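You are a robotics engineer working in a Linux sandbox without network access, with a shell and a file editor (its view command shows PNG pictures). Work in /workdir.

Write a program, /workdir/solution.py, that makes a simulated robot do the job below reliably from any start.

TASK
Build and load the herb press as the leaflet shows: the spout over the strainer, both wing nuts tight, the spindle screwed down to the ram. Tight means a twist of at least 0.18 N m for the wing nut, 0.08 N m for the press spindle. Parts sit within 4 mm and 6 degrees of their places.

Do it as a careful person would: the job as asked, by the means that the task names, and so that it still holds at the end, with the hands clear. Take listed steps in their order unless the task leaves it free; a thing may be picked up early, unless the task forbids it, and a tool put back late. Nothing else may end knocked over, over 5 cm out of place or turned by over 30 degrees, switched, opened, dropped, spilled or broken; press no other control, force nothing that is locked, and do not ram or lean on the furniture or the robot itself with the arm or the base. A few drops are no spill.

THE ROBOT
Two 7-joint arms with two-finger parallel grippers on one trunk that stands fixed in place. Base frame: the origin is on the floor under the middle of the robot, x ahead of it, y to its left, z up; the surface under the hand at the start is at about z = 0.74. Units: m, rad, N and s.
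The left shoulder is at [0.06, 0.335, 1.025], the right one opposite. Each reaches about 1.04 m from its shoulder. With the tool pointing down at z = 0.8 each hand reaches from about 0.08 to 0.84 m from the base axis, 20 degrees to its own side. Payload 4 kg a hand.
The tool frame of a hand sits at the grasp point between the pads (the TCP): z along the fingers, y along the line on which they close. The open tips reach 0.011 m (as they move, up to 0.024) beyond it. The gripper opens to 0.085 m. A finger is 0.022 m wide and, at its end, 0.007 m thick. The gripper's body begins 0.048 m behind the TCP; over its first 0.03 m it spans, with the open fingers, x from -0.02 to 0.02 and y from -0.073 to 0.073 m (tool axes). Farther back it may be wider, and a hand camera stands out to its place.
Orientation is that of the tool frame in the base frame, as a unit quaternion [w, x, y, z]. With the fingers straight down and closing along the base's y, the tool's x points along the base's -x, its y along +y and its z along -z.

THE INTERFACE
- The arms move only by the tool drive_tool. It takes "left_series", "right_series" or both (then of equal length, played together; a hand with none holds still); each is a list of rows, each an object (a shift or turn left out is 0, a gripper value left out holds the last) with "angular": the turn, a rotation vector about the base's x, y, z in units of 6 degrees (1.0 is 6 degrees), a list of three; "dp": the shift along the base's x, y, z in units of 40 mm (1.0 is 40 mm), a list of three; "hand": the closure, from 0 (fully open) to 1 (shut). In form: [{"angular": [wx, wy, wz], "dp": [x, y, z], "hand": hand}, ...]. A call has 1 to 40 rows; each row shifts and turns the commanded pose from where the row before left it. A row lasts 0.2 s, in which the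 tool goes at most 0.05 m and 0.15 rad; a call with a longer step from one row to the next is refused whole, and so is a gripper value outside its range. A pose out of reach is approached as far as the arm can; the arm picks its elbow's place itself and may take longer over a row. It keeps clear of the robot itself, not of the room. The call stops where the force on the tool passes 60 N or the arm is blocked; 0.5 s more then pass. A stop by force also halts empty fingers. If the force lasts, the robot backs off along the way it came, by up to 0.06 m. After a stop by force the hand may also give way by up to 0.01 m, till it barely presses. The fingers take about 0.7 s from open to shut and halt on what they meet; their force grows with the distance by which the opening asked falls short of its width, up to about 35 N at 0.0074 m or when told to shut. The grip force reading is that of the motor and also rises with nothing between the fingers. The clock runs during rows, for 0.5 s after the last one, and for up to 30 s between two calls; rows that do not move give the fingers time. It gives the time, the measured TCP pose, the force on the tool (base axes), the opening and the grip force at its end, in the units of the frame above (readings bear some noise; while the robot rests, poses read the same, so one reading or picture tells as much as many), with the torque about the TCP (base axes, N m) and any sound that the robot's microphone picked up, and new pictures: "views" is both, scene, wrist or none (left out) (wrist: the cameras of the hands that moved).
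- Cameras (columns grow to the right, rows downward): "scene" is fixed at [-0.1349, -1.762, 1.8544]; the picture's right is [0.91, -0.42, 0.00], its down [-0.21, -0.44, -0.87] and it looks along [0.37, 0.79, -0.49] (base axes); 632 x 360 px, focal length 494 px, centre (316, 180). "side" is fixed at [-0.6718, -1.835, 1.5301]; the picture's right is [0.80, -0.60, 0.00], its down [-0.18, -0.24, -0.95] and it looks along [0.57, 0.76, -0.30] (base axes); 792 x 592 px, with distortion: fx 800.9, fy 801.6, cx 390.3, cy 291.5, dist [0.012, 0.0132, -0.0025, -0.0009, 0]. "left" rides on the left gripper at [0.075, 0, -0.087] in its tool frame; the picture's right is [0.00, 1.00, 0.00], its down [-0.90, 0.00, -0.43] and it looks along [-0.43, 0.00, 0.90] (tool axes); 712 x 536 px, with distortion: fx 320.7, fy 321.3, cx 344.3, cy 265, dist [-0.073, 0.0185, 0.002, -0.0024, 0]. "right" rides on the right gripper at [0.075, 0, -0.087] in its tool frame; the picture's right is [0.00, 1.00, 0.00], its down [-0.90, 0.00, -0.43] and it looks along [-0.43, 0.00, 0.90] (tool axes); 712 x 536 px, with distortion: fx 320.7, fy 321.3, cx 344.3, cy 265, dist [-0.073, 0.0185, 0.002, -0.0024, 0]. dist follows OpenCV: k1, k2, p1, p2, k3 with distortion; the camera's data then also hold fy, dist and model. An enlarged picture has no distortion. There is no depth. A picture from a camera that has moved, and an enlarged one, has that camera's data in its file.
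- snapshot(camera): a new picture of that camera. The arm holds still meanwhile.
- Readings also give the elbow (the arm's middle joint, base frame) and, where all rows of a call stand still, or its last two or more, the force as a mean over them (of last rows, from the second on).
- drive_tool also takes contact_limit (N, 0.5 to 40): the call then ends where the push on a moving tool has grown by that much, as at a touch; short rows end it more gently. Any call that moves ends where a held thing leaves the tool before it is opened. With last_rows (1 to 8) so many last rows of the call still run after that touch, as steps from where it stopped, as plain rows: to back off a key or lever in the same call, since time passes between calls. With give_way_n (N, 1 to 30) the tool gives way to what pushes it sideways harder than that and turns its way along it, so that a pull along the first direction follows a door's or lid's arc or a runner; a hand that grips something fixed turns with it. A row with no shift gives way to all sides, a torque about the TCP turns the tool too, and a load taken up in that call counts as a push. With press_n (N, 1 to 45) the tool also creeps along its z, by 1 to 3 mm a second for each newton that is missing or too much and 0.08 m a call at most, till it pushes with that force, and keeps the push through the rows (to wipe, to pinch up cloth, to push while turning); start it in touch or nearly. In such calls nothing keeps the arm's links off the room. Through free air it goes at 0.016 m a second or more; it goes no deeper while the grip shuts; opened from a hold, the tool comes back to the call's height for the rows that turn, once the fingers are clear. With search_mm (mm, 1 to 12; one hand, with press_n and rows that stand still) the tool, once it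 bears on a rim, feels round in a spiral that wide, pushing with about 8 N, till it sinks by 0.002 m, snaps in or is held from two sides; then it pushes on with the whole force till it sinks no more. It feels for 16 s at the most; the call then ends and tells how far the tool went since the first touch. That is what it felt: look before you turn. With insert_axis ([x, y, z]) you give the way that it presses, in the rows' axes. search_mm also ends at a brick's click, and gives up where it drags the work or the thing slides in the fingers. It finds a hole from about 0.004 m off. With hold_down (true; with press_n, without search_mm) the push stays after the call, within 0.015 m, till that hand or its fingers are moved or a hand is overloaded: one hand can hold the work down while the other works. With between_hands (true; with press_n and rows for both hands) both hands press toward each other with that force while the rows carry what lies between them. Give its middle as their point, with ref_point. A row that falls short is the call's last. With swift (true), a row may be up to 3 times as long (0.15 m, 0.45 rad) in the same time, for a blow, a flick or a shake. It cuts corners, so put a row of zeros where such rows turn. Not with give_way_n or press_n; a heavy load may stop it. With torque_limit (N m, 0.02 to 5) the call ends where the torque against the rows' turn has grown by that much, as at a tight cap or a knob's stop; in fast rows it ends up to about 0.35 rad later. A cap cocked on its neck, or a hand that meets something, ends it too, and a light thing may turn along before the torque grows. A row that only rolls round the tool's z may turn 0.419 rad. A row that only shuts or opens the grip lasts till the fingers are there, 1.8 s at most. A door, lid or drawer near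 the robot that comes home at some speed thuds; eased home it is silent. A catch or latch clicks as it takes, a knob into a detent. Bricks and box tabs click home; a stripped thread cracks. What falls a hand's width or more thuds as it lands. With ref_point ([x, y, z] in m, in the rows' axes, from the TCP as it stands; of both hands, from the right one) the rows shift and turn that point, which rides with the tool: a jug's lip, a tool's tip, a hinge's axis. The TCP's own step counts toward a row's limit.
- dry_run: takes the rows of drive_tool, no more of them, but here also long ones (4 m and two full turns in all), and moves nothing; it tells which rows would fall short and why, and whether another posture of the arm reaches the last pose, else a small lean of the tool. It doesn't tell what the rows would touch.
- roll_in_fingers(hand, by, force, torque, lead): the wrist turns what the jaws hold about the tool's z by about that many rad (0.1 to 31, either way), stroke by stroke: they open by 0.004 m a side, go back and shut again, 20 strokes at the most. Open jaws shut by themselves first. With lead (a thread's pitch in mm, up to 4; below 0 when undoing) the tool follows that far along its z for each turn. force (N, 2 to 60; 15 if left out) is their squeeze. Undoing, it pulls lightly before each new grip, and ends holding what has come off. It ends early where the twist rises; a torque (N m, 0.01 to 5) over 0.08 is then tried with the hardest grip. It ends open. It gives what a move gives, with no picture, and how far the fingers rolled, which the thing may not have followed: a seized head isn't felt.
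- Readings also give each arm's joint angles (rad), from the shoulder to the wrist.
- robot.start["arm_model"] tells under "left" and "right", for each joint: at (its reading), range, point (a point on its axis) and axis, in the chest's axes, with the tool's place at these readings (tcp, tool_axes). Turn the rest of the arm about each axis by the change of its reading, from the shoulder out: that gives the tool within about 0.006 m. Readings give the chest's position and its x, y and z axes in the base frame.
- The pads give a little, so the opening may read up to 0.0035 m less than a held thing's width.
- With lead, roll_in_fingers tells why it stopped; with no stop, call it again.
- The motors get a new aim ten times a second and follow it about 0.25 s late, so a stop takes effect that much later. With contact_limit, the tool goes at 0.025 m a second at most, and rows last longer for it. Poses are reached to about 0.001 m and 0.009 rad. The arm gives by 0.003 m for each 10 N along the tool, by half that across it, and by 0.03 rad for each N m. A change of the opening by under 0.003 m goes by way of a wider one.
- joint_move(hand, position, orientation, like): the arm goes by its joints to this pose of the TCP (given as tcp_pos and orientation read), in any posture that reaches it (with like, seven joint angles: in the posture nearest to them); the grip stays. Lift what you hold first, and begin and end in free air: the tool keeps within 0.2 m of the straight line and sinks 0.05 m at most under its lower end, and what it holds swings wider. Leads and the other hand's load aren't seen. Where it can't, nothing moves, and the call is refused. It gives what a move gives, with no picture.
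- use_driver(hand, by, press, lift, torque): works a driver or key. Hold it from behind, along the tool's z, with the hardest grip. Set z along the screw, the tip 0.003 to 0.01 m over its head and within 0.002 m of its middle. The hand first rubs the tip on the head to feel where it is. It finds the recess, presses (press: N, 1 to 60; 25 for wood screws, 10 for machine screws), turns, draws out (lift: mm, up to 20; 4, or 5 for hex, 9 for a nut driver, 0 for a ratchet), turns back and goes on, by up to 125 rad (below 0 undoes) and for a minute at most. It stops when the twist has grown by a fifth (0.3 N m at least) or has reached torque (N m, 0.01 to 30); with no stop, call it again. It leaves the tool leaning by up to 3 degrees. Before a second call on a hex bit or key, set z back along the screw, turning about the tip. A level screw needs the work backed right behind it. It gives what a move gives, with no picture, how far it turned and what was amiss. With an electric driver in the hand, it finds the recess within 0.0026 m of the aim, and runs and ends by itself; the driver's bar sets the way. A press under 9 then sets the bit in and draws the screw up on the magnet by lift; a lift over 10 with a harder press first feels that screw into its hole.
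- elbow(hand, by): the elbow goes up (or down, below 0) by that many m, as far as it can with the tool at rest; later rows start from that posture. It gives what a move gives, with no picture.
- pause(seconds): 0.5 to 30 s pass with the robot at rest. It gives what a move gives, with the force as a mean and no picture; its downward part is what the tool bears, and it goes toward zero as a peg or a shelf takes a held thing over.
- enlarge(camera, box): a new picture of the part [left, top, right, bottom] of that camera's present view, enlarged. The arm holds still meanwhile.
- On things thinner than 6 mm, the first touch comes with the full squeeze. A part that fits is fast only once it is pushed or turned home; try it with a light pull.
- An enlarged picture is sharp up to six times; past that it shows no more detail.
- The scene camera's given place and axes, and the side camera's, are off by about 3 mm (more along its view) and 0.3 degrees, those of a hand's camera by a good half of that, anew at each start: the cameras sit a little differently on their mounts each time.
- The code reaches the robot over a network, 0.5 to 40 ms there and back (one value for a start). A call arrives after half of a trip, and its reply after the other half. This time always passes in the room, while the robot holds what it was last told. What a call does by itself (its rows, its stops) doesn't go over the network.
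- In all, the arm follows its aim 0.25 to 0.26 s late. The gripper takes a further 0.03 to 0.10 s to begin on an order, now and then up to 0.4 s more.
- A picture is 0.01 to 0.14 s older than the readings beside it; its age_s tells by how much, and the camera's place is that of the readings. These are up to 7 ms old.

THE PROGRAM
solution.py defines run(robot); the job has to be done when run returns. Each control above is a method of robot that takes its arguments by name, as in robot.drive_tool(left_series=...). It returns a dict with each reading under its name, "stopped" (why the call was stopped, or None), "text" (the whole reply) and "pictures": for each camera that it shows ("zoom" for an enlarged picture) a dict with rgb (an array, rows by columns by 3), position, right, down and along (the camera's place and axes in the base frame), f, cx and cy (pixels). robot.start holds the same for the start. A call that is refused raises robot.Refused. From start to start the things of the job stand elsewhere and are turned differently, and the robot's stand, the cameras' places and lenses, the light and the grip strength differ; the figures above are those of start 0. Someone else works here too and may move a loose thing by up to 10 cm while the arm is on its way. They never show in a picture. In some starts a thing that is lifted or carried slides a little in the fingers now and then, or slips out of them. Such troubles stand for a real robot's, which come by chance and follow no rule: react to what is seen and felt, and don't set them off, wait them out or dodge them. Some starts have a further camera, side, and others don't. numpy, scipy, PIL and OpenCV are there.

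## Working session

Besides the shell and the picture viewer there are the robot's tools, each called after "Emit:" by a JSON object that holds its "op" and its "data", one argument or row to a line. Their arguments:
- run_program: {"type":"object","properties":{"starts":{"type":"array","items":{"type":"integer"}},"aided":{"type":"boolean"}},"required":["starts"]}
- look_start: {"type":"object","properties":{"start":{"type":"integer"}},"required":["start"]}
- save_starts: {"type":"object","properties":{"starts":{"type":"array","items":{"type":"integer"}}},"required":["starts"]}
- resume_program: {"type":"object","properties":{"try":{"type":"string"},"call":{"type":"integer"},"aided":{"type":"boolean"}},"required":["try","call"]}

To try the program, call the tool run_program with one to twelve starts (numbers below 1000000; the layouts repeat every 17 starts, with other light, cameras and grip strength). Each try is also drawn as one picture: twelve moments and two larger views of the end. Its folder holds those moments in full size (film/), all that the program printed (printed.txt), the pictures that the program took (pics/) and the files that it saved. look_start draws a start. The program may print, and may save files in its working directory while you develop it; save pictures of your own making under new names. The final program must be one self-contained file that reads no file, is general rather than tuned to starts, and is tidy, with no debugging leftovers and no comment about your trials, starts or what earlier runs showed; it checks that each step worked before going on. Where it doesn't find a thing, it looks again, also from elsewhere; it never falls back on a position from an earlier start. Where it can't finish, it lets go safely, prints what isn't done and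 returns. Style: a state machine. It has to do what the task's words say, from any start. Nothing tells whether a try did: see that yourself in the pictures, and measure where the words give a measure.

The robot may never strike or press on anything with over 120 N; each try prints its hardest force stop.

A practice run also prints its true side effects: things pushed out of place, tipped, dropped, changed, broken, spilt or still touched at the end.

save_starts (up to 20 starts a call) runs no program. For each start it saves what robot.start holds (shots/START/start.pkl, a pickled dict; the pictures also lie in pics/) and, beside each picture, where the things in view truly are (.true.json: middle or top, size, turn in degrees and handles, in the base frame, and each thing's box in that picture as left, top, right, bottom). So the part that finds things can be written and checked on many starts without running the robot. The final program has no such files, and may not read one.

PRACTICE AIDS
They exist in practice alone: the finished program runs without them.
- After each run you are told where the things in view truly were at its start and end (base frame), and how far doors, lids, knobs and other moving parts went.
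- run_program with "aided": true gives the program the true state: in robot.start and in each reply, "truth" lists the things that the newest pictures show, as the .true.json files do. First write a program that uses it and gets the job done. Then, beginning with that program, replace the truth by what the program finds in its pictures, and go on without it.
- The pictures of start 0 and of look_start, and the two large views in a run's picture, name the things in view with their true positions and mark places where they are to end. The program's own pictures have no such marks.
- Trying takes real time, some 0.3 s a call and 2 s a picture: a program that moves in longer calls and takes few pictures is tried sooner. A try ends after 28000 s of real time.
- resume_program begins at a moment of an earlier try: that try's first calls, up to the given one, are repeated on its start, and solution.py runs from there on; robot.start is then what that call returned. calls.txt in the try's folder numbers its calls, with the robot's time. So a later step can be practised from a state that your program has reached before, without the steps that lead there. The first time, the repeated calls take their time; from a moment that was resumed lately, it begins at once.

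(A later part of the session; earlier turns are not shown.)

```bash
cd /workdir; cat src/40_view.py src/45_search.py
```

```text
# ---------------------------------------------------------------- pictures

def hue_and_level(tones):
    return np.stack([tones[..., 0] - tones[..., 1], tones[..., 2] - tones[..., 1], tones[..., 1]], -1)


def wood_tone(views):
    """The table's colour as one camera renders it."""
    grid = np.stack(np.meshgrid(np.arange(0.4, 0.8, 0.01), np.arange(-0.5, 0.5, 0.01), [TABLE]), -1).reshape(-1, 3)
    pixels = [(view, view.project(grid)) for view in views]
    tones = hue_and_level(np.vstack([v.lookup(v.tone(1), px)[v.inside(px)] for v, px in pixels]))
    middle = np.array([0.17, -0.3, 5])
    for radius in (0.15, 0.1, 0.06, 0.04, 0.04):
        off = np.linalg.norm(tones[:, :2] - middle[:2], axis=1)
        middle = np.median(tones[off <= max(radius, np.percentile(off, 5))], axis=0)
    return middle


class View:
    """An enlarged picture from a hand's camera."""

    def __init__(self, picture, arm):
        self.arm, self.gap = arm, round(arm.gap, 4)
        self.rgb = picture["rgb"]
        self.f, self.centre = picture["f"], np.array([picture["cx"], picture["cy"]])
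        axes = np.array([picture["right"], picture["down"], picture["along"]]).T
        self.nominal = Pose(picture["position"], Rotation.from_matrix(axes).as_matrix())

    @property
    def tool(self):
        return self.nominal @ self.arm.mount.inverse()

    @property
    def camera(self):
        return self.corrected(self.arm.mount_error)

    @lru_cache(64)
    def corrected(self, error):
        return self.nominal @ error

    def project(self, points):
        local = self.camera.local(points)
        return self.f * local[..., :2] / np.maximum(local[..., 2:], 1e-3) + self.centre - 0.5

    def inside(self, pixels):
        return ((pixels > 2) & (pixels < np.array(self.rgb.shape[1::-1]) - 3)).all(-1)

    def scale(self, point):
        """Pixels per metre at this point."""
        return self.f / max(self.camera.local(point)[2], 0.02)

    def sees(self, points, shape, pose, others):
        """Which points of a shape are in the picture and not behind itself, the hand or other things."""
        shown = self.inside(self.project(points))
        eye = self.camera.p
        solids = [(shape, pose, -0.5 * MM), (gripper_shape(self.gap), self.tool, 1 * MM)]
        for other, place in others:
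            way, off = eye - pose(shape.middle), place(other.middle) - pose(shape.middle)
            if np.linalg.norm(off - way * np.clip(off @ way / (way @ way), 0, 1)) < shape.radius + other.radius:
                solids.append((other, place, 0.8 * MM))
        for solid, place, grow in solids:
            shown[shown] = ~solid.blocks(place.local(points[shown]), place.local(eye), grow)
        return shown

    def edges(self, shape, pose, others, most=700):
        """The visible edge points of a shape, and the direction across each in which it is measured."""
        points, tangents = (thin(a, most) for a in shape.outline(pose.local(self.camera.p)))
        points, tangents = pose(points), tangents @ pose.R.T
        across = np.cross(unit(points - self.camera.p), tangents)
        keep = (np.linalg.norm(across, axis=1) > 0.3) & self.sees(points, shape, pose, others)
        return points[keep], unit(across[keep])

    @staticmethod
    def lookup(image, pixels):
        pixels = pixels.astype(np.float32)
        rows = pixels.reshape(-1, pixels.shape[-2], 2)
        parts = [cv2.remap(image, rows[i:i + 30000], None, cv2.INTER_LINEAR, borderMode=cv2.BORDER_REPLICATE)
                 for i in range(0, len(rows), 30000)]
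        return np.concatenate(parts).reshape(pixels.shape[:-1] + image.shape[2:])

    @staticmethod
    def blur_step(sigma):
        return 2 ** (round(2 * math.log2(max(sigma, 0.7))) / 2)

    @lru_cache(48)
    def tone(self, sigma):
        """The logarithm of the picture, blurred."""
        return cv2.GaussianBlur(np.log(self.rgb.astype(np.float32) + 12), (0, 0), sigma)

    @lru_cache(24)
    def grain(self, sigma):
        """The way that edges run at each pixel, as the cosine and sine of twice their angle; weak ones count less."""
        fine = self.blur_step(sigma / 2)
        gx, gy = (cv2.Sobel(self.tone(fine), cv2.CV_32F, dx, 1 - dx) * (2.5 * fine / 8) for dx in (1, 0))
        xx, yy, xy = (cv2.transform(g, np.ones((1, 3))) for g in (gx * gx, gy * gy, gx * gy))
        energy = xx + yy + 0.15 ** 2
        return cv2.GaussianBlur(cv2.merge([(xx - yy) / energy, 2 * xy / energy]), (0, 0), sigma)

    def likeness(self, colour, tones):
        """How much these tones look like the colour, from 0 to 1."""
        if colour.startswith("not "):
            return 1 - self.likeness(colour[4:], tones)
        mean, spread = COLOURS[colour]
        off = (hue_and_level(tones) - (self.arm.wood + mean).astype(np.float32)) / np.float32(spread)
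        return 1 / (1 + (np.einsum("...i,...i", off, off) / 4.5) ** 2)

    @lru_cache(32)
    def colour_image(self, colour):
        return self.likeness(colour, self.tone(1))

    @cached_property
    def unblocked(self):
        """The pixels that the hand's own fingers leave free."""
        mask = np.ones(self.rgb.shape[:2], np.float32)
        for box in gripper_shape(self.gap).boxes:
            corners = self.tool(np.stack(np.meshgrid(*box.T), -1).reshape(-1, 3))
            if self.camera.local(corners)[:, 2].min() > 0.02:
                hull = cv2.convexHull(self.project(corners).astype(np.int32))
                cv2.fillConvexPoly(mask, hull, 0)
        return mask

    def onto_plane(self, image, corner, cell, size):
        """An image of this view laid out on a level grid."""
        camera = self.camera
        lens = np.array([[self.f, 0, self.centre[0] - 0.5], [0, self.f, self.centre[1] - 0.5], [0, 0, 1]])
        mapping = lens @ camera.R.T @ np.array([EY * cell, EX * cell, corner - camera.p]).T
        return cv2.warpPerspective(image, mapping, size[::-1], flags=cv2.INTER_LINEAR | cv2.WARP_INVERSE_MAP)

    def find_edges(self, points, across, reach):
        """The offset of the best edge within reach of each point, and that edge's contrast."""
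        scale = self.scale(points.mean(0))
        sigma = self.blur_step(reach * scale / 8)
        reach = max(reach, 2.5 / scale)
        offsets = np.linspace(-1.2, 1.2, 33) * reach
        step = offsets[1] - offsets[0]
        profile = self.lookup(self.tone(sigma), self.project(points[:, None] + offsets[:, None] * across[:, None]))
        slope = np.linalg.norm(profile[:, 2:] - profile[:, :-2], axis=2) / (2 * step * scale) * 2.5 * sigma
        middle = slope[:, 1:-1]
        peaks = (middle >= slope[:, :-2]) & (middle > slope[:, 2:])
        merit = np.where(peaks, middle * np.exp(-(offsets[2:-2] / reach) ** 2), 0)
        rows, best = np.arange(len(points)), merit.argmax(1)
        a, b, c = (slope[rows, best + i] for i in range(3))
        shift = np.clip(0.5 * (c - a) / np.maximum(2 * b - a - c, 1e-6), -0.5, 0.5)
        return offsets[2:-2][best] + shift * step, np.where(merit[rows, best] > 0, b, 0)

    def equations(self, points, across, reach):
        """Points, directions, offsets and weights that tie edge points to this picture."""
        if len(points) < 8:
            return points[:0], across[:0], np.zeros(0), np.zeros(0)
        offsets, contrast = self.find_edges(points, across, reach)
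        noise = math.hypot(0.25 * MM, 0.7 / self.scale(points.mean(0)))
        spread = max(0.35 * reach, 0.7 * noise)
        weights = contrast ** 2 / (contrast ** 2 + 0.12 ** 2) / (1 + (offsets / spread) ** 2) ** 2
        return points, across, offsets, weights / (noise ** 2 * math.sqrt(len(points)))

    def finger_edges(self):
        outline = finger_outline(self.gap)
        points = self.tool(outline.edge_points)
        across = unit(np.cross(points - self.camera.p, outline.edge_tangents @ self.tool.R.T))
        shown = self.inside(self.project(points))
        return points[shown], across[shown]


def freedom(shifts, turns, axes=np.eye(3)):
    """How far a pose may be off, in mm along and degrees about three axes, as a matrix of shifts and turns."""
    return np.diag(np.r_[np.multiply(shifts, MM), np.multiply(turns, DEG)] + 1e-5) @ np.kron(np.eye(2), axes.T)


def refine(shape, pose, views, others, spread, reaches=(2, 1.3, 0.8, 0.6, 0.5, 0.5), prior=None):
    """Fit a shape's pose to the edges in the views; it may be off the prior by the spread, which is a freedom."""
    prior = prior or pose
    stiffness = np.linalg.inv(spread.T @ spread)
    for reach in reaches:
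        drift = np.r_[prior.p - pose.p, rotvec(prior.R @ pose.R.T)]
        normal, pull = stiffness.copy(), stiffness @ drift
        for view in views:
            points, across, offsets, weights = view.equations(*view.edges(shape, pose, others), reach * MM)
            rows = np.c_[across, np.cross(points - pose.p, across)]
            normal += rows.T @ (rows * weights[:, None])
            pull += rows.T @ (offsets * weights)
        step = np.linalg.solve(normal, pull)
        pose = pose.turned(step[3:]).shifted(step[:3])
    return pose


def calibrate(arm, shape, pose, views, others):
    """Find how an arm's camera sits on its mount, from its fingers and one thing; gives that thing's pose."""
    spread = np.array([0.1, 0.1, 0.5 * MM, 0.05 * DEG, 0.05 * DEG, 1] + [1.5 * MM] * 3 + [0.2 * DEG] * 3)
    prior = pose
    for reach in (4, 3, 2, 1.5, 1, 0.8, 0.6, 0.6):
        error = arm.mount_error
        drift = np.r_[prior.p - pose.p, rotvec(prior.R @ pose.R.T), -error.p, -rotvec(error.R)]
        normal, pull = np.diag(spread ** -2), drift * spread ** -2
        for view in views:
            camera = view.camera
            for edges, moves in ((view.edges(shape, pose, others), 1), (view.finger_edges(), 0)):
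                points, across, offsets, weights = view.equations(*edges, reach * MM)
                rows = np.c_[moves * across, moves * np.cross(points - pose.p, across),
                             -across @ camera.R, -np.cross(points - camera.p, across) @ camera.R]
                normal += rows.T @ (rows * weights[:, None])
                pull += rows.T @ (offsets * weights)
        step = np.linalg.solve(normal, pull)
        pose = pose.turned(step[3:6]).shifted(step[:3])
        arm.mount_error = error @ Pose(step[6:9], rot(step[9:]))
    return pose


# ---------------------------------------------------------------- finding things

WHOLE_TABLE = ((0.2, -0.72), (1.05, 0.72))


def thin(rows, most):
    return rows[::max(1, math.ceil(len(rows) / most))]


def matches(shape, pose, steps, views, others, blur):
    """How well edges and colours agree with the views after each step (shift and turn), and how much is in sight."""
    pivot = pose(shape.middle)
    turns = Rotation.from_rotvec(steps[:, 3:]).as_matrix().transpose(0, 2, 1)

    def moved(points):
        return (points - pivot) @ turns + (pivot + steps[:, None, :3])

    edges, sight = np.zeros(len(steps)), 1e-6
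    sums, counts = dict.fromkeys(shape.patches, 0.05), dict.fromkeys(shape.patches, 0.1)
    for view in views:
        points, across = (thin(a, 110) for a in view.edges(shape, pose, others, 330))
        if len(points) < 8:
            continue
        weight = min(1, len(points) / min(60, len(shape.edge_points) / 2))
        pixels = view.project(moved(points))
        u, v = np.moveaxis(unit(view.project(moved(points + MM * across)) - pixels), -1, 0)
        grain = view.lookup(view.grain(view.blur_step(blur * view.scale(pivot))), pixels)
        edges += weight * (grain[..., 0] * (u * u - v * v) + grain[..., 1] * 2 * u * v).mean(1)
        sight += weight
        for colour, patch in shape.patches.items():
            points = pose(thin(patch, 36))
            points = points[view.sees(points + 2 * MM * pose.axis, shape, pose, others)]
            if len(points):
                share = len(points) / len(thin(patch, 36))
                tones = view.lookup(view.tone(view.blur_step(0.5 * MM * view.scale(pivot))), view.project(moved(points)))
                sums[colour] = sums[colour] + share * view.likeness(colour, tones).mean(1)
                counts[colour] += share
    colours = math.prod(sums[c] / counts[c] for c in sums) ** (1 / len(sums))
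    return edges / sight, colours + 0 * edges, sight


def quality(shape, pose, views, others):
    """How surely the views show the shape at this pose, from 0 to 1, and how many views' worth of it is in sight."""
    edges, colours, sight = matches(shape, pose, np.zeros((1, 6)), views, others, 0.5 * MM)
    return max(edges[0], 0) * colours[0], sight


def agreement(shape, pose, views, others):
    """How well the shape's edges alone agree with the views."""
    return matches(shape, pose, np.zeros((1, 6)), views, others, 0.3 * MM)[0][0]


def seek(shape, pose, views, others, spread, rounds=4):
    """The best match near a pose, by rounds of trials that draw together round the better ones."""
    random = np.random.default_rng(0)
    lever = np.array([1, 1, 1] + [shape.radius / 2] * 3)
    mixing, count = spread, 60 * max(1, int((np.linalg.norm(spread * lever, axis=1) > 0.5 * MM).sum()))
    for _ in range(rounds):
        steps = random.standard_normal((count, 6)) @ mixing
        steps[0] = 0
        blur = np.clip(0.4 * np.linalg.norm(mixing * lever, axis=0).max(), 0.5 * MM, 2.5 * MM)
        edges, colours, _ = matches(shape, pose, steps, views, others, blur)
        best = steps[np.argsort(-(edges + 0.5 * colours))[:count // 10]]
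        step = best[:len(best) // 3].mean(0)
        values, vectors = np.linalg.eigh((best - step).T @ (best - step) / len(best) + 0.01 * spread.T @ spread)
        mixing = np.sqrt(np.maximum(values, 0))[:, None] * vectors.T
        pose = pose.turned(step[3:], pose(shape.middle)).shifted(step[:3])
    return pose


def plan_of(views, colour, corner, cell, size):
    """How much each cell of a level grid has the colour, over the views that show it."""
    seen = np.array([view.onto_plane(view.unblocked, corner, cell, size) for view in views])
    like = np.array([view.onto_plane(view.colour_image(colour), corner, cell, size) for view in views])
    return ((like * seen).sum(0) + 0.03) / (seen.sum(0) + 0.1)


def table_outline(views):
    """The corners of the part of the table that the views show."""
    cell, corner = 5 * MM, np.array([0.15, -0.85, TABLE])
    wood = (plan_of(views, "wood", corner, cell, (200, 340)) > 0.55).astype(np.uint8)
    cells = np.argwhere(cv2.morphologyEx(wood, cv2.MORPH_OPEN, np.ones((4, 4))))
    return cv2.convexHull((corner[:2] + cells * cell).astype(np.float32))[:, 0]


def within(outline, points):
    """How far points lie inside a convex outline."""
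    inward = unit(np.roll(outline, -1, 0) - outline) @ np.array([[0, 1], [-1, 0]])
    return (points[..., :2] @ inward.T - (outline * inward).sum(1)).min(-1)


def colour_hints(shape, stances, views, region, allowed):
    """Poses, among the stances shifted about the region, at which the views show the shape's colours."""
    cell = 2 * MM if shape.radius < 0.12 else 4 * MM
    margin = math.ceil((shape.radius + 0.1 * (shape.radius > 0.2) + 0.02) / cell)
    inner = tuple(int(n) for n in np.subtract(region[1], region[0]) / cell)
    corner, size = np.array(region[0]) - margin * cell, tuple(n + 2 * margin for n in inner)

    @lru_cache(None)
    def plan(colour, level):
        return plan_of(views, colour, np.r_[corner, level * 2 * cell], cell, size)

    best, which = np.zeros(inner, np.float32), np.zeros(inner, int)
    for index, stance in enumerate(stances):
        score = 1
        for colour, patch in shape.patches.items():
            points, total = stance(thin(patch, 32)), 0
            for x, y, z in points:
                i, j = margin + round(x / cell), margin + round(y / cell)
                layer = plan(colour.removeprefix("not "), round(z / (2 * cell)))
                total = total + layer[i:i + inner[0], j:j + inner[1]]
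            share = total / len(points)
            score = score * ((1 - share) ** 3 if colour.startswith("not ") else share + 0.2 * (colour == "grey"))
        which[score > best] = index
        best = np.maximum(best, score)
    floor = 0.05 * best.max()
    for _ in range(300):
        i, j = np.unravel_index(best.argmax(), inner)
        if best[i, j] <= floor:
            return
        pose = stances[which[i, j]].shifted([region[0][0] + i * cell, region[0][1] + j * cell, 0])
        if allowed(pose):
            floor = max(floor, 0.2 * best[i, j])
            yield pose
        cv2.circle(best, (int(j), int(i)), int(0.9 * shape.radius / cell), 0, -1)


def overlap(shape, pose, others):
    """The share of a shape that lies inside the frame or a tray, or that shares its spot with some other thing."""
    points, shares = pose(shape.skin(shape.radius / 6)), [0]
    for other, place in others:
        if np.linalg.norm(place(other.middle) - pose(shape.middle)) < shape.radius + other.radius:
            bears = any(other is kind.shape for kind in SUPPORTS)
            shares.append((other.distance(place.local(points), 1 if bears else 0) <= 0).mean())
    return max(shares)


def settle(kind, hint, views, others, shift, twist):
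    """The best match for a thing that rests near the hinted pose, as (quality, pose)."""
    shape = kind.shape
    rise, lean = kind.slack
    spread = freedom((shift, shift, rise), (lean, lean, twist * bool(kind.fold)))
    near = [view for view in views if view.inside(view.project(hint(shape.skin(0.02)))).mean() > 0.3]
    pose = refine(shape, seek(shape, hint, near, others, spread), near, others, spread, (1.5, 1, 0.8, 0.8))
    merit, sight = quality(shape, pose, near, others)
    return merit * min(1, sight), pose


def search(kind, views, others, table, region=WHOLE_TABLE, wanted=1):
    """The likeliest places where things of this kind stand upright or nearly so, as (quality, pose)."""
    shape = kind.shape
    turn = 2 * math.pi / kind.fold if kind.fold else 0
    count = max(1, round(turn / np.clip(0.012 / shape.radius, 4 * DEG, 15 * DEG)))
    stances = [flat(EZ * (TABLE + z * MM), turn * i / count) for z in kind.heights for i in range(count)]

    def free(pose, rivals, rise, share):
        return kind in FIXTURES or overlap(shape, pose.shifted(rise * EZ), rivals) < share

    hints = colour_hints(shape, stances, views, region,
                         lambda pose: within(table, pose.p) > -0.01 and free(pose, others, 6 * MM, 0.6))
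    found, kept = [], []
    for tried, hint in enumerate(islice(hints, 2 if kind in FIXTURES else 10 * wanted), 1):
        for pose in (hint, hint.turned(EZ * math.pi))[:1 + (kind in (FRAME, CREAM_TRAY))]:
            found.append(settle(kind, pose, views, others, 6 if kind in FIXTURES else 3, 0.6 * turn / count / DEG))
        kept = []
        for merit, pose in sorted(found, key=lambda entry: -entry[0]):
            if merit > kind.least and free(pose, others + [(shape, place) for _, place in kept], 3 * MM, 0.3):
                kept.append((merit, pose))
        if sum(merit > 1.5 * kind.least for merit, _ in kept) >= wanted and (tried > wanted or kind in FIXTURES):
            break
    return kept[:wanted]
```

```bash
cd /workdir; cat src/50_arm.py src/60_plan.py
```

```text
# ---------------------------------------------------------------- arms

OPEN = 0.085
WRIST = 0.3095
NEAREST, FARTHEST, EASY_REACH = 0.28, 0.731, 0.715
STILL = [{}, {}]


class Setback(Exception):
    """Something did not go as planned."""


class Arm:
    """One arm, with its gripper and its camera."""

    def __init__(self, robot, hand):
        self.robot, self.hand = robot, hand
        self.side = 1 if hand == "left" else -1
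        self.shoulder = np.add(robot.start["chest position"], [0.06, 0.335 * self.side, 0])
        self.lens = robot.start["pictures"][hand]
        self.mounts, self.mount, self.mount_error, self.wood = [], None, Pose(), None
        self.read(robot.start)

    def read(self, reply):
        def reading(name):
            return np.array(reply[f"{self.hand}_{name}"])
        self.tool = Pose(reading("tcp_pos"), Rotation.from_quat(np.roll(reading("orientation"), -1)).as_matrix())
        self.gap, self.joints = float(reading("finger_gap")), reading("joint angles")
        self.force, self.moment = reading("ft_force"), reading("moment")
        self.reply = reply  # dev
        return reply["stopped"]

    def look(self, point=None, radius=0.05, box=None):
        """A picture of all that the camera sees, or of what lies within the radius of a point."""
        size = np.array(self.lens["rgb"].shape[1::-1])
        if point is not None:
            x, y, depth = (self.tool @ self.mount).local(point)
            ray = np.array([x, y]) / max(depth, 0.03)
            middle = [self.lens["cx"], self.lens["cy"]] + self.lens["f"] * ray * (1 + self.lens["dist"][0] * ray @ ray)
            half = size * np.clip(self.lens["f"] * radius / max(depth, 0.03) / size[1], 0.1, 0.5)
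            middle = np.clip(middle, half, size - half)
            box = [*(middle - half), *(middle + half)]
        reply = self.robot.enlarge(camera=self.hand, box=[int(v) for v in box or (0, 0, *size)])
        view = View(reply["pictures"]["zoom"], self)
        if len(self.mounts) < 30:
            self.mounts.append(self.tool.inverse() @ view.nominal)
            self.mount = mean_pose(self.mounts)
        self.tool = view.tool
        return view

    # What the arm can do

    def stretch(self, pose):
        """The line from the shoulder to the wrist."""
        return pose.p - WRIST * pose.axis - self.shoulder

    def heading(self, pose):
        x, y, _ = self.stretch(pose)
        return math.atan2(y, x)

    def roll(self, pose):
        """About where the last joint stands at this pose."""
        return wrap(2.9 + self.side * (self.heading(pose) - pose.yaw))

    def rolled(self, point, roll):
        """The tool pointing down at a point, with the last joint at about this angle."""
        pose = Pose(point, DOWN)
        return pose.turned(EZ * self.side * (self.roll(pose) - roll))

    def strain(self, pose):
        """How awkward a pose is for this arm; infinite where it is out of reach."""
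        length, across = np.linalg.norm(self.stretch(pose)), -self.side * pose.p[1]
        if not NEAREST < length < FARTHEST or across > 0.27:
            return math.inf
        return (max(length - 0.65, 0) / 0.045) ** 3 + (max(abs(self.roll(pose)) - 2, 0) / 0.45) ** 2 + (
            max(across, 0) / 0.15) ** 2

    def within_reach(self, pose, limit=EASY_REACH):
        """The pose, leaning as far as it must for the wrist to get there."""
        for _ in range(6):
            line = self.stretch(pose)
            excess = np.linalg.norm(line) - np.clip(np.linalg.norm(line), NEAREST, limit)
            lever = np.cross(pose.axis, unit(line))
            pose = pose.turned(lever * np.clip(excess / WRIST / max(lever @ lever, 0.1), -0.2, 0.2))
        return pose

    def sweep(self, start, goal):
        """Poses along the line from start to goal, turning the way that the last joint allows."""
        left = start.R.T @ swing(goal.axis, start.axis) @ goal.R
        roll = math.atan2(left[1, 0], left[0, 0])
        last_joint = self.joints[6] + self.side * (self.heading(goal) - self.heading(self.tool) + roll)
        if abs(last_joint) > math.pi and abs(roll) > 0.3:
            roll -= math.copysign(2 * math.pi, last_joint * self.side)
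        turn = math.hypot(roll, angle_between(start.axis, goal.axis))
        count = math.ceil(max(np.linalg.norm(goal.p - start.p) / 0.04, turn / 0.13, 1))
        return [Pose(start.p + t * (goal.p - start.p),
                     swing(start.axis, start.axis + t * (goal.axis - start.axis)) @ start.R @ rot(EZ * roll * t))
                for t in np.arange(count + 1) / count]

    # Moving

    def rows(self, poses, step=0.045, turn_step=0.145):
        """The rows that take the tool from where it stands through the poses."""
        rows = []
        for a, b in zip([self.tool, *poses], poses):
            shift, turn = b.p - a.p, rotvec(b.R @ a.R.T)
            count = math.ceil(max(np.linalg.norm(shift) / step, np.linalg.norm(turn) / turn_step, 1))
            rows += [{"dp": (shift / count / 0.04).tolist(), "angular": (turn / count / (6 * DEG)).tolist()}] * count
        return rows

    @staticmethod
    def opening(gap):
        return {"hand": float(np.clip(1 - gap / OPEN, 0, 1))}

    def drive(self, rows, **options):
        """Play the rows; gives the reason where they were stopped."""
        for first in range(0, len(rows), 40):
            stopped = self.read(self.robot.drive_tool(**{f"{self.hand}_series": rows[first:first + 40]}, **options))
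            trace(self, len(rows), options)  # dev
            if stopped:
                return stopped
        return None

    def follow(self, poses, gap=None):
        """Move through free air, and come to rest."""
        rows = self.rows(poses) + STILL
        if gap is not None:
            rows[0] = rows[0] | self.opening(gap)
        stopped = self.drive(rows)
        if stopped:
            raise Setback(f"the {self.hand} arm was stopped: {stopped}")

    def go(self, pose, within=0.6 * MM):
        """Move a short way to a pose, and correct what is left."""
        for _ in range(4):
            off = pose.p - self.tool.p
            if np.linalg.norm(off * [1, 1, 0.5]) < within and np.linalg.norm(rotvec(pose.R @ self.tool.R.T)) < 0.012:
                return
            self.follow([pose])
        if np.linalg.norm(pose.p - self.tool.p) > within + 3 * MM:
            raise Setback(f"the {self.hand} arm falls short")

    def feel(self, shift, force, step=1.5 * MM, **options):
        """Move by a shift until the tool meets this force; tells whether it did."""
        return bool(self.drive(self.rows([self.tool.shifted(shift)], step), contact_limit=force, **options))

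    def set_gap(self, gap):
        self.drive([self.opening(gap)])

    def rest(self, seconds=0.6):
        self.read(self.robot.pause(seconds=seconds))


# ---------------------------------------------------------------- planning

@dataclass(eq=False)
class Thing:
    kind: Kind
    pose: Pose
    views: list = field(default_factory=list)
    seated: bool = False

    @property
    def middle(self):
        return self.pose(self.kind.shape.middle)


@dataclass(eq=False)
class Step:
    """A picture of the leaflet: a kind of part and its place on the frame, in mm.

    entry: how far it slides in or over. guide: the part whose middle it has to meet, if not the frame itself.
    pitch, travel, twist: a thread's lead, about how far it is screwed down, and the torque to leave it with, in N m.
    """
    kind: Kind
    spot: tuple
    height: float
    entry: float
    guide: Kind = None
    pitch: float = 0
    travel: float = 0
    twist: float = 0
    thing: Thing = None


def leaflet_steps():
    return [
        Step(CUP, RING, 12, 6),
        Step(STRAINER, RING, 34, 8, CUP),
        Step(PAN, PEDESTAL, 58, 5),
        Step(DISC, PEDESTAL, 67, 9, PAN),
        Step(BAG, PEDESTAL, 78, 1, DISC),
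        Step(BASKET, PEDESTAL, 67, 36, DISC),
        Step(RAM, PEDESTAL, 103, 19, BASKET),
        Step(BEAM, PEDESTAL, 153, 33),
        *(Step(COLLAR, post, 169, 17) for post in POSTS),
        *(Step(NUT, post, 185.5, 1, pitch=1.5, travel=7.5, twist=0.32) for post in POSTS),
        Step(SPINDLE, PEDESTAL, 172, 1, BEAM, pitch=5, travel=27, twist=0.2),
    ]


@dataclass(eq=False)
class Grip:
    """The tool's pose in the frame of the thing that it holds."""
    pose: Pose
    width: float
    cost: float


# Ways to hold each part: the width, the place along its x, the headings of the jaws in degrees, the heights of the
# fingertips (the best first) and a cost.
HOLDS = {
    CUP: [(46, 0, [0], [12], 0)],
    STRAINER: [(50, 0, [0], [5], 0)],
    PAN: [(7.4, 0, range(0, 360, 15), [10.3], 0)],
    DISC: [(50.4, 0, [0], [1.5, 4], 0)],
    BAG: [(48, 0, [0], [5], 0)],
    BASKET: [(58.5, 0, [0], [32], 0)],
    RAM: [(23.7, 0, [0], [24], 0)],
    BEAM: [(37.6, 0, [0], [2, 7], 0), (21.4, 33, [0, 180], [2, 7], 1), (21.4, 48, [0, 180], [2, 7], 2)],
    COLLAR: [(22.6, 0, [0], [1.3, 3.5], 0)],
    NUT: [(19, 0, [0], [1.3, 4], 0), (19, 0, [-22, 22], [1.3, 4], 1.5)],
    SPINDLE: [(50.5, 0, [0], [52, 42], 0)],
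}
LEANS = (0, -12, 12, -24, 24, -36)
ROOM = 12 * MM


@lru_cache(None)
def grips(kind):
    found = []
    for width, x, headings, heights, cost in HOLDS[kind]:
        for heading, (rank, height), lean in product(headings, enumerate(heights), LEANS):
            turn, sin = rot(-EY * lean * DEG) @ DOWN, math.sin(lean * DEG)
            tips = np.array([12 * sin, 0, height + 11 * abs(sin)]) * MM
            pose = flat(EX * x * MM, heading * DEG) @ Pose(tips - fingertip(width * MM) * turn[:, 2], turn)
            if kind.shape.distance(pose(hand_points(width * MM + 8 * MM))).min() > 0.5 * MM:
                found.append(Grip(pose, width * MM, cost + rank + (lean / 13) ** 2))
    return found


def hand_points(gap):
    return gripper_shape(round(min(gap, OPEN), 3)).skin(6 * MM)


def alike(pose, fold):
    """The poses in which a thing looks the same as in this one."""
    count = fold or 24
    return [pose @ flat((0, 0, 0), 2 * math.pi * i / count) for i in range(count)]


def clearance(points, others, stretch=8, most=ROOM):
    """How far the points keep from the table and from the others. Heights count stretch times."""
    low, high = points.min(0), points.max(0)
    least = min(most, stretch * (low[2] - TABLE))
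    for shape, pose in others:
        middle = pose(shape.middle)
        if np.linalg.norm(middle - np.clip(middle, low, high)) < shape.radius + most:
            local = pose.local(points)
            near = local[((local > shape.bounds[0] - [most, most, 1]) & (local < shape.bounds[1] + most)).all(1)]
            if len(near):
                least = min(least, shape.distance(near, stretch, filled=True).min())
    return least


def tightness(tool, gaps, others):
    """A cost for the want of room round the hand at this pose, with its fingers at each of the gaps."""
    room = clearance(tool(np.vstack([hand_points(gap) for gap in gaps])), others)
    return 8 * (1 - room / ROOM) ** 2 + 30 * (room < 2 * MM) if room > -1 * MM else math.inf


def cheapest(options, extra_cost):
    """The least sum of a known cost and one that takes time to tell, with its option."""
    best = (math.inf, None)
    for cost, option in sorted(options, key=lambda entry: entry[0]):
        if cost >= best[0]:
            break
        best = min(best, (cost + extra_cost(option), option), key=lambda entry: entry[0])
    return best


def plan_taking(arm, thing, grip, others):
    """The cost of the best way to take a thing with this grip, and that way: the tool's pose and its opening."""
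    options = []
    for pose in alike(thing.pose, thing.kind.fold):
        tool = pose @ grip.pose
        cost = arm.strain(tool) + 0.02 * abs(wrap(tool.yaw - arm.tool.yaw))
        options += [(cost + extra, (tool, grip.width + spare)) for spare, extra in ((14 * MM, 0), (7 * MM, 1.5))]
    return cheapest(options, lambda way: tightness(way[0], (way[1], grip.width), others))


def plan_placing(arm, grip, place, fold, others, step=None):
    """The cost of the best way to leave a held thing at a place, and the thing's pose there."""
    threaded = step is not None and step.pitch > 0
    if threaded and angle_between(grip.pose.axis, -EZ) > 4 * DEG:
        return math.inf, None
    above = ((step.entry if step else 0) + 2) * MM * EZ
    options = []
    for pose in alike(place, 0 if threaded else fold):
        tool = pose @ grip.pose
        if threaded:
            cost = arm.strain(arm.rolled(tool.p + above, 0)) + 3 * wrap(arm.roll(tool) + 2.1 * arm.side) ** 2
        else:
            cost = max(arm.strain(tool), arm.strain(tool.shifted(above))) + 0.02 * abs(wrap(tool.yaw - arm.tool.yaw))
        options.append((cost, pose))
    return cheapest(options, lambda pose: tightness(pose @ grip.pose, (grip.width, grip.width + 9 * MM), others))


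def within_tray(thing, point, margin):
    return thing.kind in (TEAL_TRAY, CREAM_TRAY) and (
        abs(thing.pose.local(point)[:2]) < thing.kind.shape.bounds[1, :2] - margin).all()


def route(arm, goal, points, others):
    """Poses up, across and down to the goal, at the least height that clears the others. points: the hand and load."""
    start, best = arm.tool, (-math.inf, None)
    for height in np.arange(min(start.p[2], goal.p[2]), max(start.p[2], goal.p[2], 1.06) + 0.02, 0.015):
        top, end = (pose.shifted(EZ * max(height - pose.p[2], 0)) for pose in (start, goal))
        level = [arm.within_reach(pose) for pose in arm.sweep(top, end)]
        halfway = [Pose((a.p + b.p) / 2, a.R) for a, b in zip(level, level[1:])]
        room = math.inf
        for pose in level + halfway:
            room = min(room, clearance(pose(points), others, 1.3, 22 * MM))
            if room < best[0]:
                break
        if room > best[0]:
            up = [arm.within_reach(pose) for pose in arm.sweep(start, top)[1:]]
            down = [arm.within_reach(end.shifted(t * (goal.p - end.p))) for t in (0, 0.33, 0.67)]
            best = room, (up if top.p[2] > start.p[2] else []) + level + (down if end.p[2] > goal.p[2] else []) + [goal]
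        if room >= 22 * MM:
            break
    return best[1]
```

```bash
cd /workdir; cat src/70_job.py
```

```text
# ---------------------------------------------------------------- the job

class State(Enum):
    SURVEY = auto()
    CHOOSE = auto()
    FIND = auto()
    APPROACH = auto()
    GRASP = auto()
    CARRY = auto()
    ALIGN = auto()
    INSERT = auto()
    SET_DOWN = auto()
    START_THREAD = auto()
    SCREW = auto()
    TIGHTEN = auto()
    CHECK = auto()
    RECOVER = auto()
    FINISH = auto()


# Where the hands stand to look over the table: x, the lean outward in degrees, and y of the left and the right hand.
STATIONS = ((0.40, 0, 0.14, -0.44), (0.40, 0, 0.44, -0.14), (0.62, 10, 0.44, -0.14), (0.62, 10, 0.14, -0.44))
SEARCH_ORDER = (TEAL_TRAY, CREAM_TRAY, LEAFLET, PAN, BEAM, DISC, SPINDLE, BAG, STRAINER, CUP, BASKET, RAM, COLLAR, NUT)
ON_TABLE = freedom((4, 4, 0), (0, 0, 2))
DETOUR = 12
LAST_ROLL = 2.3


class Job:
    """The state machine. Each state is a method that gives the next state."""

    def __init__(self, robot):
        self.robot = robot
        self.arms = [Arm(robot, "left"), Arm(robot, "right")]
        self.steps = leaflet_steps()
        self.things, self.overview, self.table, self.frame = [], [], None, None
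        self.arm = self.step = self.thing = self.grip = self.taking = self.place = None
        self.direct, self.holding, self.turned, self.setbacks = True, False, 0, 0

    def run(self, state=State.SURVEY):
        while state:
            checkpoint(self, state)  # dev
            try:
                state = getattr(self, state.name.lower())()
            except (Setback, self.robot.Refused) as setback:
                print(f"{state.name.lower()}: {setback}")
                self.setbacks += 1
                state = None if state is State.FINISH else State.RECOVER if self.setbacks < 8 else State.FINISH

    # What is known about the table

    def others(self, *but):
        return [(thing.kind.shape, thing.pose) for thing in self.things if thing not in but]

    def loose(self, kind):
        return [thing for thing in self.things if thing.kind is kind and not thing.seated]

    def seat(self, step):
        """Where a step's part belongs."""
        seat = self.frame.pose @ flat(np.array([*step.spot, step.height]) * MM)
        for thing in self.things:
            if thing.seated and thing.kind is step.guide:
                seat.p[:2] = thing.pose.p[:2]
        return seat

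    def move_frame(self, pose):
        change = pose @ self.frame.pose.inverse()
        for thing in self.things:
            if thing.seated or thing is self.frame:
                thing.pose = change @ thing.pose

    def search_near(self, thing, views, distance=0.14):
        """Look for a thing round where it was; tells whether it was found."""
        but = [other for other in self.things if other is thing or thing is self.frame and other.seated]
        region = (thing.pose.p[:2] - distance, thing.pose.p[:2] + distance)
        for merit, pose in search(thing.kind, views, self.others(*but), self.table, region):
            note("found again", thing.kind.name, merit, pose.p, (pose.p - thing.pose.p) / MM)  # dev
            if thing is self.frame:
                self.move_frame(pose)
            thing.pose, thing.views = pose, list(views)
            return True
        return False

    def review(self, view):
        """Follow the things in a wide picture that are no longer where they were."""
        for thing in self.things:
            if not thing.seated and not (self.holding and thing is self.thing):
                merit, sight = quality(thing.kind.shape, thing.pose, [view], self.others(thing))
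                in_view = view.inside(view.project(thing.pose(thing.kind.shape.skin(0.02)))).mean() > 0.8
                if in_view and sight > 0.9 and merit < 0.4 * thing.kind.least:
                    note("poor", thing.kind.name, merit, sight)  # dev
                    self.search_near(thing, [view])

    def sight(self, thing, shift=2.5):
        """Fit a loose thing to a new close picture; tells whether it is there."""
        kind, others = thing.kind, self.others(thing)
        view = self.arm.look(thing.middle, kind.shape.radius + 0.015)
        merit, pose = settle(kind, thing.pose, [view], others, shift, 4)
        note("sight", kind.name, merit, (pose.p - thing.pose.p) / MM)  # dev
        if merit < 0.6 * kind.least:
            show("missed", view, kind, pose, others)  # dev
            return False
        views = [old for old in thing.views if quality(kind.shape, pose, [old], others)[0] > 0.3 * kind.least]
        rise, lean = kind.slack
        spread = freedom((3, 3, rise), (lean, lean, 5 * bool(kind.fold)))
        thing.views = views + [view]
        thing.pose = refine(kind.shape, thing.pose if len(views) > 1 and np.linalg.norm(pose.p - thing.pose.p) < 1.5 * MM
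                            else pose, thing.views, others, spread)
        note("   at", thing.pose.p, "tilt", angle_between(thing.pose.axis, EZ) / DEG, "views", len(thing.views))  # dev
        show("sight", view, kind, thing.pose, others)  # dev
        return True

    def sight_frame(self):
        """Fit the frame to a new picture."""
        view, others = self.arm.look(self.frame.middle - 0.03 * EZ, 0.13), self.others(self.frame)
        fits = [refine(FRAME.shape, self.frame.pose, [view], others, ON_TABLE)]
        merits = [quality(FRAME.shape, fits[0], [view], others)[0]]
        note("frame", merits[0], (fits[0].p - self.frame.pose.p) / MM, (fits[0].yaw - self.frame.pose.yaw) / DEG)  # dev
        show("frame", view, FRAME, fits[0], others)  # dev
        self.move_frame(fits[0])

    def sight_load(self):
        """Fit the held thing to a new picture: it may sit a little off in the fingers, or have slid."""
        arm, thing, shape = self.arm, self.thing, self.thing.kind.shape
        self.check_hold()
        view, others = arm.look(thing.middle, shape.radius + 0.008), self.others(thing)
        expected, twist = view.tool @ self.grip.pose.inverse(), 2 * bool(thing.kind.fold)
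        firm = freedom((1.5, 0.5, 1), (0.7, 2, twist), view.tool.R)
        slack = freedom((4, 0.5, 5), (1, 7, 2 * twist), view.tool.R)
        fits = [refine(shape, expected, [view], others, firm),
                refine(shape, seek(shape, expected, [view], others, slack, 5), [view], others, firm)]
        merits = [agreement(shape, pose, [view], others) for pose in fits]
        thing.pose = fits[int(merits[1] > 1.12 * merits[0])]
        note("load", merits, *[((f.p - expected.p) @ view.tool.R / MM, rotvec(f.R @ expected.R.T) @ view.tool.R / DEG) for f in fits])  # dev
        show("load", view, thing.kind, thing.pose, others)  # dev
        self.grip = Grip(thing.pose.inverse() @ view.tool, self.grip.width, 0)

    def check_hold(self):
        if self.arm.gap < self.grip.width - 4 * MM:
            raise Setback(f"the {self.thing.kind.name} has left the fingers")
        self.thing.pose = self.arm.tool @ self.grip.pose.inverse()

    # Moving about

    def move_both(self, goals):
        series = [arm.rows(arm.sweep(arm.tool, goal)) for arm, goal in zip(self.arms, goals)]
        length = max(map(len, series)) + 2
        left, right = ([Arm.opening(OPEN)] + rows + [{}] * (length - len(rows)) for rows in series)
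        for first in range(0, length + 1, 40):
            reply = self.robot.drive_tool(left_series=left[first:first + 40], right_series=right[first:first + 40])
            if any([arm.read(reply) for arm in self.arms]):
                raise Setback(f"the arms were stopped: {reply['stopped']}")
        note("both", *[(a.tool.p, a.joints) for a in self.arms])  # dev

    def travel(self, arm, goal, gap=None):
        """Take a hand, with what it holds, over everything to the goal."""
        loaded = self.holding and arm is self.arm
        points = thin(hand_points(max(arm.gap, gap or 0)), 1600)
        if loaded:
            points = np.vstack([points, self.grip.pose.local(self.thing.kind.shape.skin(6 * MM))])
        goal = arm.within_reach(goal)
        poses = route(arm, goal, points, self.others(*[self.thing] * loaded))
        arm.follow(poses, gap)
        arm.go(goal, 4 * MM)

    def park(self, arm):
        goal = arm.rolled((0.34, 0.5 * arm.side, 1.06), 1.5)
        if np.linalg.norm(arm.tool.p - goal.p) > 0.02:
            self.travel(arm, goal)

    def use(self, arm):
        self.arm = arm
        self.park(self.arms[arm is self.arms[0]])

    def rise(self, height):
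        arm = self.arm
        arm.follow([arm.within_reach(arm.tool.shifted(t * height * EZ), FARTHEST - 0.015 * t) for t in (0.25, 0.5, 1)])

    def let_go(self):
        """Open the fingers a little and draw them up clear of the thing."""
        arm, shape = self.arm, self.thing.kind.shape
        arm.set_gap(self.grip.width + 9 * MM)
        self.holding = False
        self.rise(max(self.thing.pose.p[2] + shape.bounds[1, 2] + 0.055 - arm.tool.p[2], 0.03))

    # The states

    def survey(self):
        """Look over the whole table, set the cameras true on the frame, and find everything."""
        views = []
        for x, lean, *ys in STATIONS:
            self.move_both([Pose((x, y, 1.09), rot(-EY * lean * DEG) @ DOWN) for y in ys])
            views += [arm.look(box=(110, 0, 602, 370)) for arm in self.arms]
        for arm in self.arms:
            arm.wood = wood_tone([view for view in views if view.arm is arm])
        self.table = table_outline(views)
        found = search(FRAME, views, [], self.table)
        if not found:
            raise Setback("the press frame is not to be seen")
        self.frame = Thing(FRAME, found[0][1])
        self.things = [self.frame]
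        fits = []
        for arm in self.arms:
            self.use(arm)
            for roll in (2.1, 0, -2.1):
                self.travel(arm, arm.rolled((*self.frame.pose.p[:2], 0.99), roll))
                views.append(arm.look(self.frame.middle - 0.03 * EZ, 0.13))
            fits.append(calibrate(arm, FRAME.shape, self.frame.pose, [v for v in views if v.arm is arm], []))
            note("calibrated", fits[-1].p, fits[-1].yaw / DEG, arm.mount_error.p / MM, rotvec(arm.mount_error.R) / DEG, arm.mount.p)  # dev
        self.frame.pose = mean_pose(fits)
        self.overview = views
        for kind in SEARCH_ORDER:
            for merit, pose in search(kind, views, self.others(), self.table, wanted=kind.count):
                note("found", kind.name, merit, pose.p, round(pose.yaw / DEG), round(angle_between(pose.axis, EZ) / DEG))  # dev
                self.things.append(Thing(kind, pose, [view for view in views if view.inside(view.project(pose.p))]))
        return State.CHOOSE

    def choose(self):
        """Pick the next step, and the part, the arm and the grip for it."""
        to_do = [step for step in self.steps if not step.thing]
        if not to_do:
            return State.FINISH
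        self.step, kind = to_do[0], to_do[0].kind
        if not self.loose(kind):
            return State.FIND
        self.plan([step for step in to_do if step.kind is kind], self.loose(kind), self.arms)
        return State.APPROACH

    def plan(self, steps, things, arms):
        def cost_of(option):
            step, thing, arm, grip = option
            others = self.others(thing)
            taking, way = plan_taking(arm, thing, grip, others)
            if taking == math.inf:
                return taking
            placing = plan_placing(arm, grip, self.seat(step), thing.kind.fold, others, step)[0]
            ways[option] = way, placing < DETOUR + 8
            return taking + min(placing, DETOUR + 8)

        ways = {}
        options = [(option[3].cost + 0.1 * (option[2] is not self.arm), option)
                   for option in product(steps, things, arms, grips(things[0].kind))]
        cost, option = cheapest(options, cost_of)
        if option is None:
            raise Setback(f"there is no way to take hold of the {things[0].kind.name}")
        self.step, self.thing, arm, self.grip = option
        self.taking, self.direct = ways[option]
        note("plan", arm.hand, "cost", cost, "grip", self.grip.cost, self.grip.width, "direct", self.direct, "open", self.taking[1], "yaw", self.taking[0].yaw / DEG, "lean", angle_between(self.taking[0].axis, -EZ) / DEG)  # dev
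        self.use(arm)

    def find(self):
        raise Setback("lost")

    def above(self, gap):
        """The planned grasp, raised until the fingertips are this far over the thing."""
        tool, top = self.taking[0], self.thing.pose(self.thing.kind.shape.skin(0.01))[:, 2].max()
        return tool.shifted(EZ * max(top + gap + 0.024 - tool.p[2], 0.01))

    def approach(self):
        """Go over the part and see that it, and what is round it, is still there."""
        self.travel(self.arm, self.above(0.06), self.taking[1])
        was = self.thing.pose
        self.review(self.arm.look())
        if not self.sight(self.thing):
            return State.FIND
        arm = self.arm
        self.plan([self.step], [self.thing], self.arms)
        if np.linalg.norm(self.thing.pose.p - was.p) > 0.015 or arm is not self.arm:
            return State.APPROACH
        return State.GRASP

    def grasp(self):
        arm, thing = self.arm, self.thing
        in_thing = thing.pose.inverse() @ self.taking[0]
        self.travel(arm, self.above(0.012), self.taking[1])
        if not self.sight(thing, 1.5):
            return State.FIND
        tool = thing.pose @ in_thing
        arm.go(arm.within_reach(tool.shifted(EZ * (arm.tool.p[2] - tool.p[2])), FARTHEST), 1 * MM)
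        if arm.drive(arm.rows([tool], 3 * MM), contact_limit=4) and arm.tool.p[2] > tool.p[2] + 2 * MM:
            raise Setback(f"the fingers met something on their way down to the {thing.kind.name}")
        arm.go(tool, 1.2 * MM)
        arm.set_gap(self.grip.width - 10 * MM)
        if abs(arm.gap - self.grip.width) > 4 * MM:
            raise Setback(f"the fingers did not close on the {thing.kind.name} as expected")
        self.holding, thing.views = True, []
        return State.CARRY

    def free_spot(self):
        """A clear place on the bare table that the hand reaches and from which the part can be taken well."""
        arm, kind, others = self.arm, self.thing.kind, self.others(self.thing)
        margin = kind.shape.radius + 0.015
        disc = np.array([(r * math.cos(a), r * math.sin(a), 0.004) for r in np.linspace(0, margin, 5) for a in range(19)])
        options = []
        for x, y in product(np.arange(0.3, 0.7, 0.015), np.arange(-0.3, 0.3, 0.015)):
            for level in (0, 5 * MM):
                spot = np.array([x, y, TABLE + level])
                on_tray = any(within_tray(thing, spot, margin) for thing in self.things)
                if within(self.table, spot) > margin + 0.01 and on_tray == (level > 0):
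                    strain = min(other.strain(other.rolled(spot + 0.03 * EZ, 0)) + other.strain(
                        other.rolled(self.seat(self.step).p + 0.03 * EZ, 0)) for other in self.arms)
                    options.append((strain + 3 * np.linalg.norm(spot - self.frame.pose.p), tuple(spot)))

        def cost_of(spot):
            room = clearance(disc + spot, others, 100, 0.04)
            if room <= 0:
                return math.inf
            return 4 * (1 - room / 0.04) + plan_placing(arm, self.grip, flat(spot), 0, others)[0]

        spot = cheapest(options, cost_of)[1]
        if spot is None:
            raise Setback(f"there is no free place to set the {kind.name} down")
        return flat(spot)

    def aim(self):
        """Settle where and how the held part goes next: to its seat, or to a free spot for a new grip."""
        kind, others = self.thing.kind, self.others(self.thing)
        if self.direct:
            cost, self.place = plan_placing(self.arm, self.grip, self.seat(self.step), kind.fold, others, self.step)
            self.direct = cost < DETOUR + 25
        if not self.direct:
            cost, self.place = plan_placing(self.arm, self.grip, self.free_spot(), 0, others)
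        note("aim", self.direct, cost, self.place.p, "tool yaw", (self.place @ self.grip.pose).yaw / DEG)  # dev

    def over_place(self, gap):
        return (self.place @ self.grip.pose).shifted(EZ * (gap + self.direct * self.step.entry * MM))

    def carry(self):
        self.aim()
        self.travel(self.arm, self.over_place(0.02))
        return State.ALIGN if self.direct else State.SET_DOWN

    def align(self):
        """Measure the frame and the held part, and bring the part just over its seat."""
        self.check_hold()
        self.sight_frame()
        self.sight_load()
        yaw = self.over_place(0).yaw
        self.aim()
        if not self.direct or abs(wrap(self.over_place(0).yaw - yaw)) > 20 * DEG:
            return State.CARRY
        for _ in range(3):
            self.arm.go(self.over_place(3 * MM), 0.8 * MM)
            self.sight_load()
            if np.linalg.norm(self.over_place(3 * MM).p - self.arm.tool.p) < 2 * MM:
                break
        self.arm.go(self.over_place(3 * MM), 0.45 * MM)
        return State.START_THREAD if self.step.pitch else State.INSERT

    def lower(self, goal, force=4):
        """Lower the held part until it bears; gives how far the tool stayed above the goal."""
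        arm = self.arm
        arm.feel(EZ * (goal.p[2] - 4 * MM - arm.tool.p[2]), force)
        self.check_hold()
        note("lowered", (arm.tool.p - goal.p) / MM)  # dev
        return arm.tool.p[2] - goal.p[2]

    def insert(self):
        goal = self.place @ self.grip.pose
        short = self.lower(goal)
        if short > 2.5 * MM:
            self.arm.drive([{}] * 5, press_n=8, search_mm=3, insert_axis=[0, 0, -1])
            short = self.arm.tool.p[2] - goal.p[2]
            note("searched", (self.arm.tool.p - goal.p) / MM)  # dev
        self.check_hold()
        self.let_go()
        return State.CHECK

    def set_down(self):
        self.sight_load()
        self.arm.go(self.over_place(4 * MM), 1.5 * MM)
        self.lower(self.place @ self.grip.pose, 3)
        self.let_go()
        return State.CHOOSE

    def turn(self, angle, step, **options):
        """Turn the held part clockwise, following its thread; gives the reason where that was stopped."""
        count = math.ceil(angle / step)
        row = {"angular": [0, 0, -angle / count / (6 * DEG)],
               "dp": [0, 0, -angle / count / (2 * math.pi) * self.step.pitch * MM / 0.04]}
        yaw = self.arm.tool.yaw
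        stopped = self.arm.drive([row] * count, **options)
        self.turned += (yaw - self.arm.tool.yaw + 0.5) % (2 * math.pi) - 0.5
        return stopped

    def start_thread(self):
        arm = self.arm
        goal = self.place @ self.grip.pose
        self.lower(goal, 3)
        angle = LAST_ROLL - arm.side * arm.joints[6]
        z = arm.tool.p[2]
        poses = [arm.tool.turned(-EZ * t, self.thing.pose.p) for t in np.linspace(0, angle, 2 + int(angle / 0.14))[1:]]
        arm.drive(arm.rows(poses), press_n=3, insert_axis=[0, 0, -1])
        note("sank", (z - arm.tool.p[2]) / MM, "of", angle / 2 / math.pi * self.step.pitch)  # dev
        held = arm.feel(2.5 * MM * EZ, 2.5, 0.5 * MM)
        note("pull", held)  # dev
        self.check_hold()
        self.turned = angle
        return State.SCREW

    def regrip(self):
        """Open, turn the hand back, and take the part again, straight and in the middle."""
        arm, kind = self.arm, self.thing.kind
        back = math.pi if kind.fold else LAST_ROLL + arm.side * arm.joints[6]
        arm.set_gap(self.grip.width + (0.036 if kind.fold else 0.012))
        count = math.ceil(back / 0.39)
        arm.drive([{"angular": [0, 0, back / count / (6 * DEG)]}] * count + [{}])
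        arm.set_gap(self.grip.width - 10 * MM)

    def screw(self):
        arm = self.arm
        for _ in range(24):
            self.regrip()
            if self.turn(LAST_ROLL - arm.side * arm.joints[6], 0.15, torque_limit=0.09):
                break
        note("turned", self.turned / 2 / math.pi)  # dev
        return State.TIGHTEN

    def tighten(self):
        arm = self.arm
        for _ in range(12):
            arm.rest()
            note("twist", arm.moment, arm.force)  # dev
            if arm.moment[2] > self.step.twist:
                break
            self.turn(0.04, 0.04)
        self.thing.pose = arm.tool @ self.grip.pose.inverse()
        self.let_go()
        return State.CHECK

    def check(self):
        """See that the part sits where it belongs."""
        arm, thing, step = self.arm, self.thing, self.step
        shape, others = thing.kind.shape, self.others(thing)
        seat = Pose(self.seat(step).p - step.travel * MM * EZ, upright(thing.pose).R)
        view = arm.look(seat(shape.middle), shape.radius + 0.015)
        pose = refine(shape, seat, [view], others, freedom((2, 2, 1), (1.5, 1.5, 4 * bool(thing.kind.fold))), (3, 2, 1.3, 0.8, 0.6, 0.5))
        note("check", agreement(shape, pose, [view], others), quality(shape, pose, [view], others), (pose.p - seat.p) / MM, angle_between(pose.axis, EZ) / DEG, wrap(pose.yaw - self.frame.pose.yaw) / DEG)  # dev
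        show("check", view, thing.kind, pose, others)  # dev
        thing.pose, thing.seated, step.thing, self.setbacks = pose, True, thing, 0
        print(f"the {thing.kind.name} is in place")
        return State.CHOOSE

    def recover(self):
        return State.FINISH

    def finish(self):
        if self.holding:
            self.let_go()
        for arm in self.arms:
            self.park(arm)
        missing = [step.kind.name for step in self.steps if not step.thing]
        print("Not done: " + ", ".join(missing) if missing else "The press is built and loaded.")
        return None


def run(robot):
    Job(robot).run()
```

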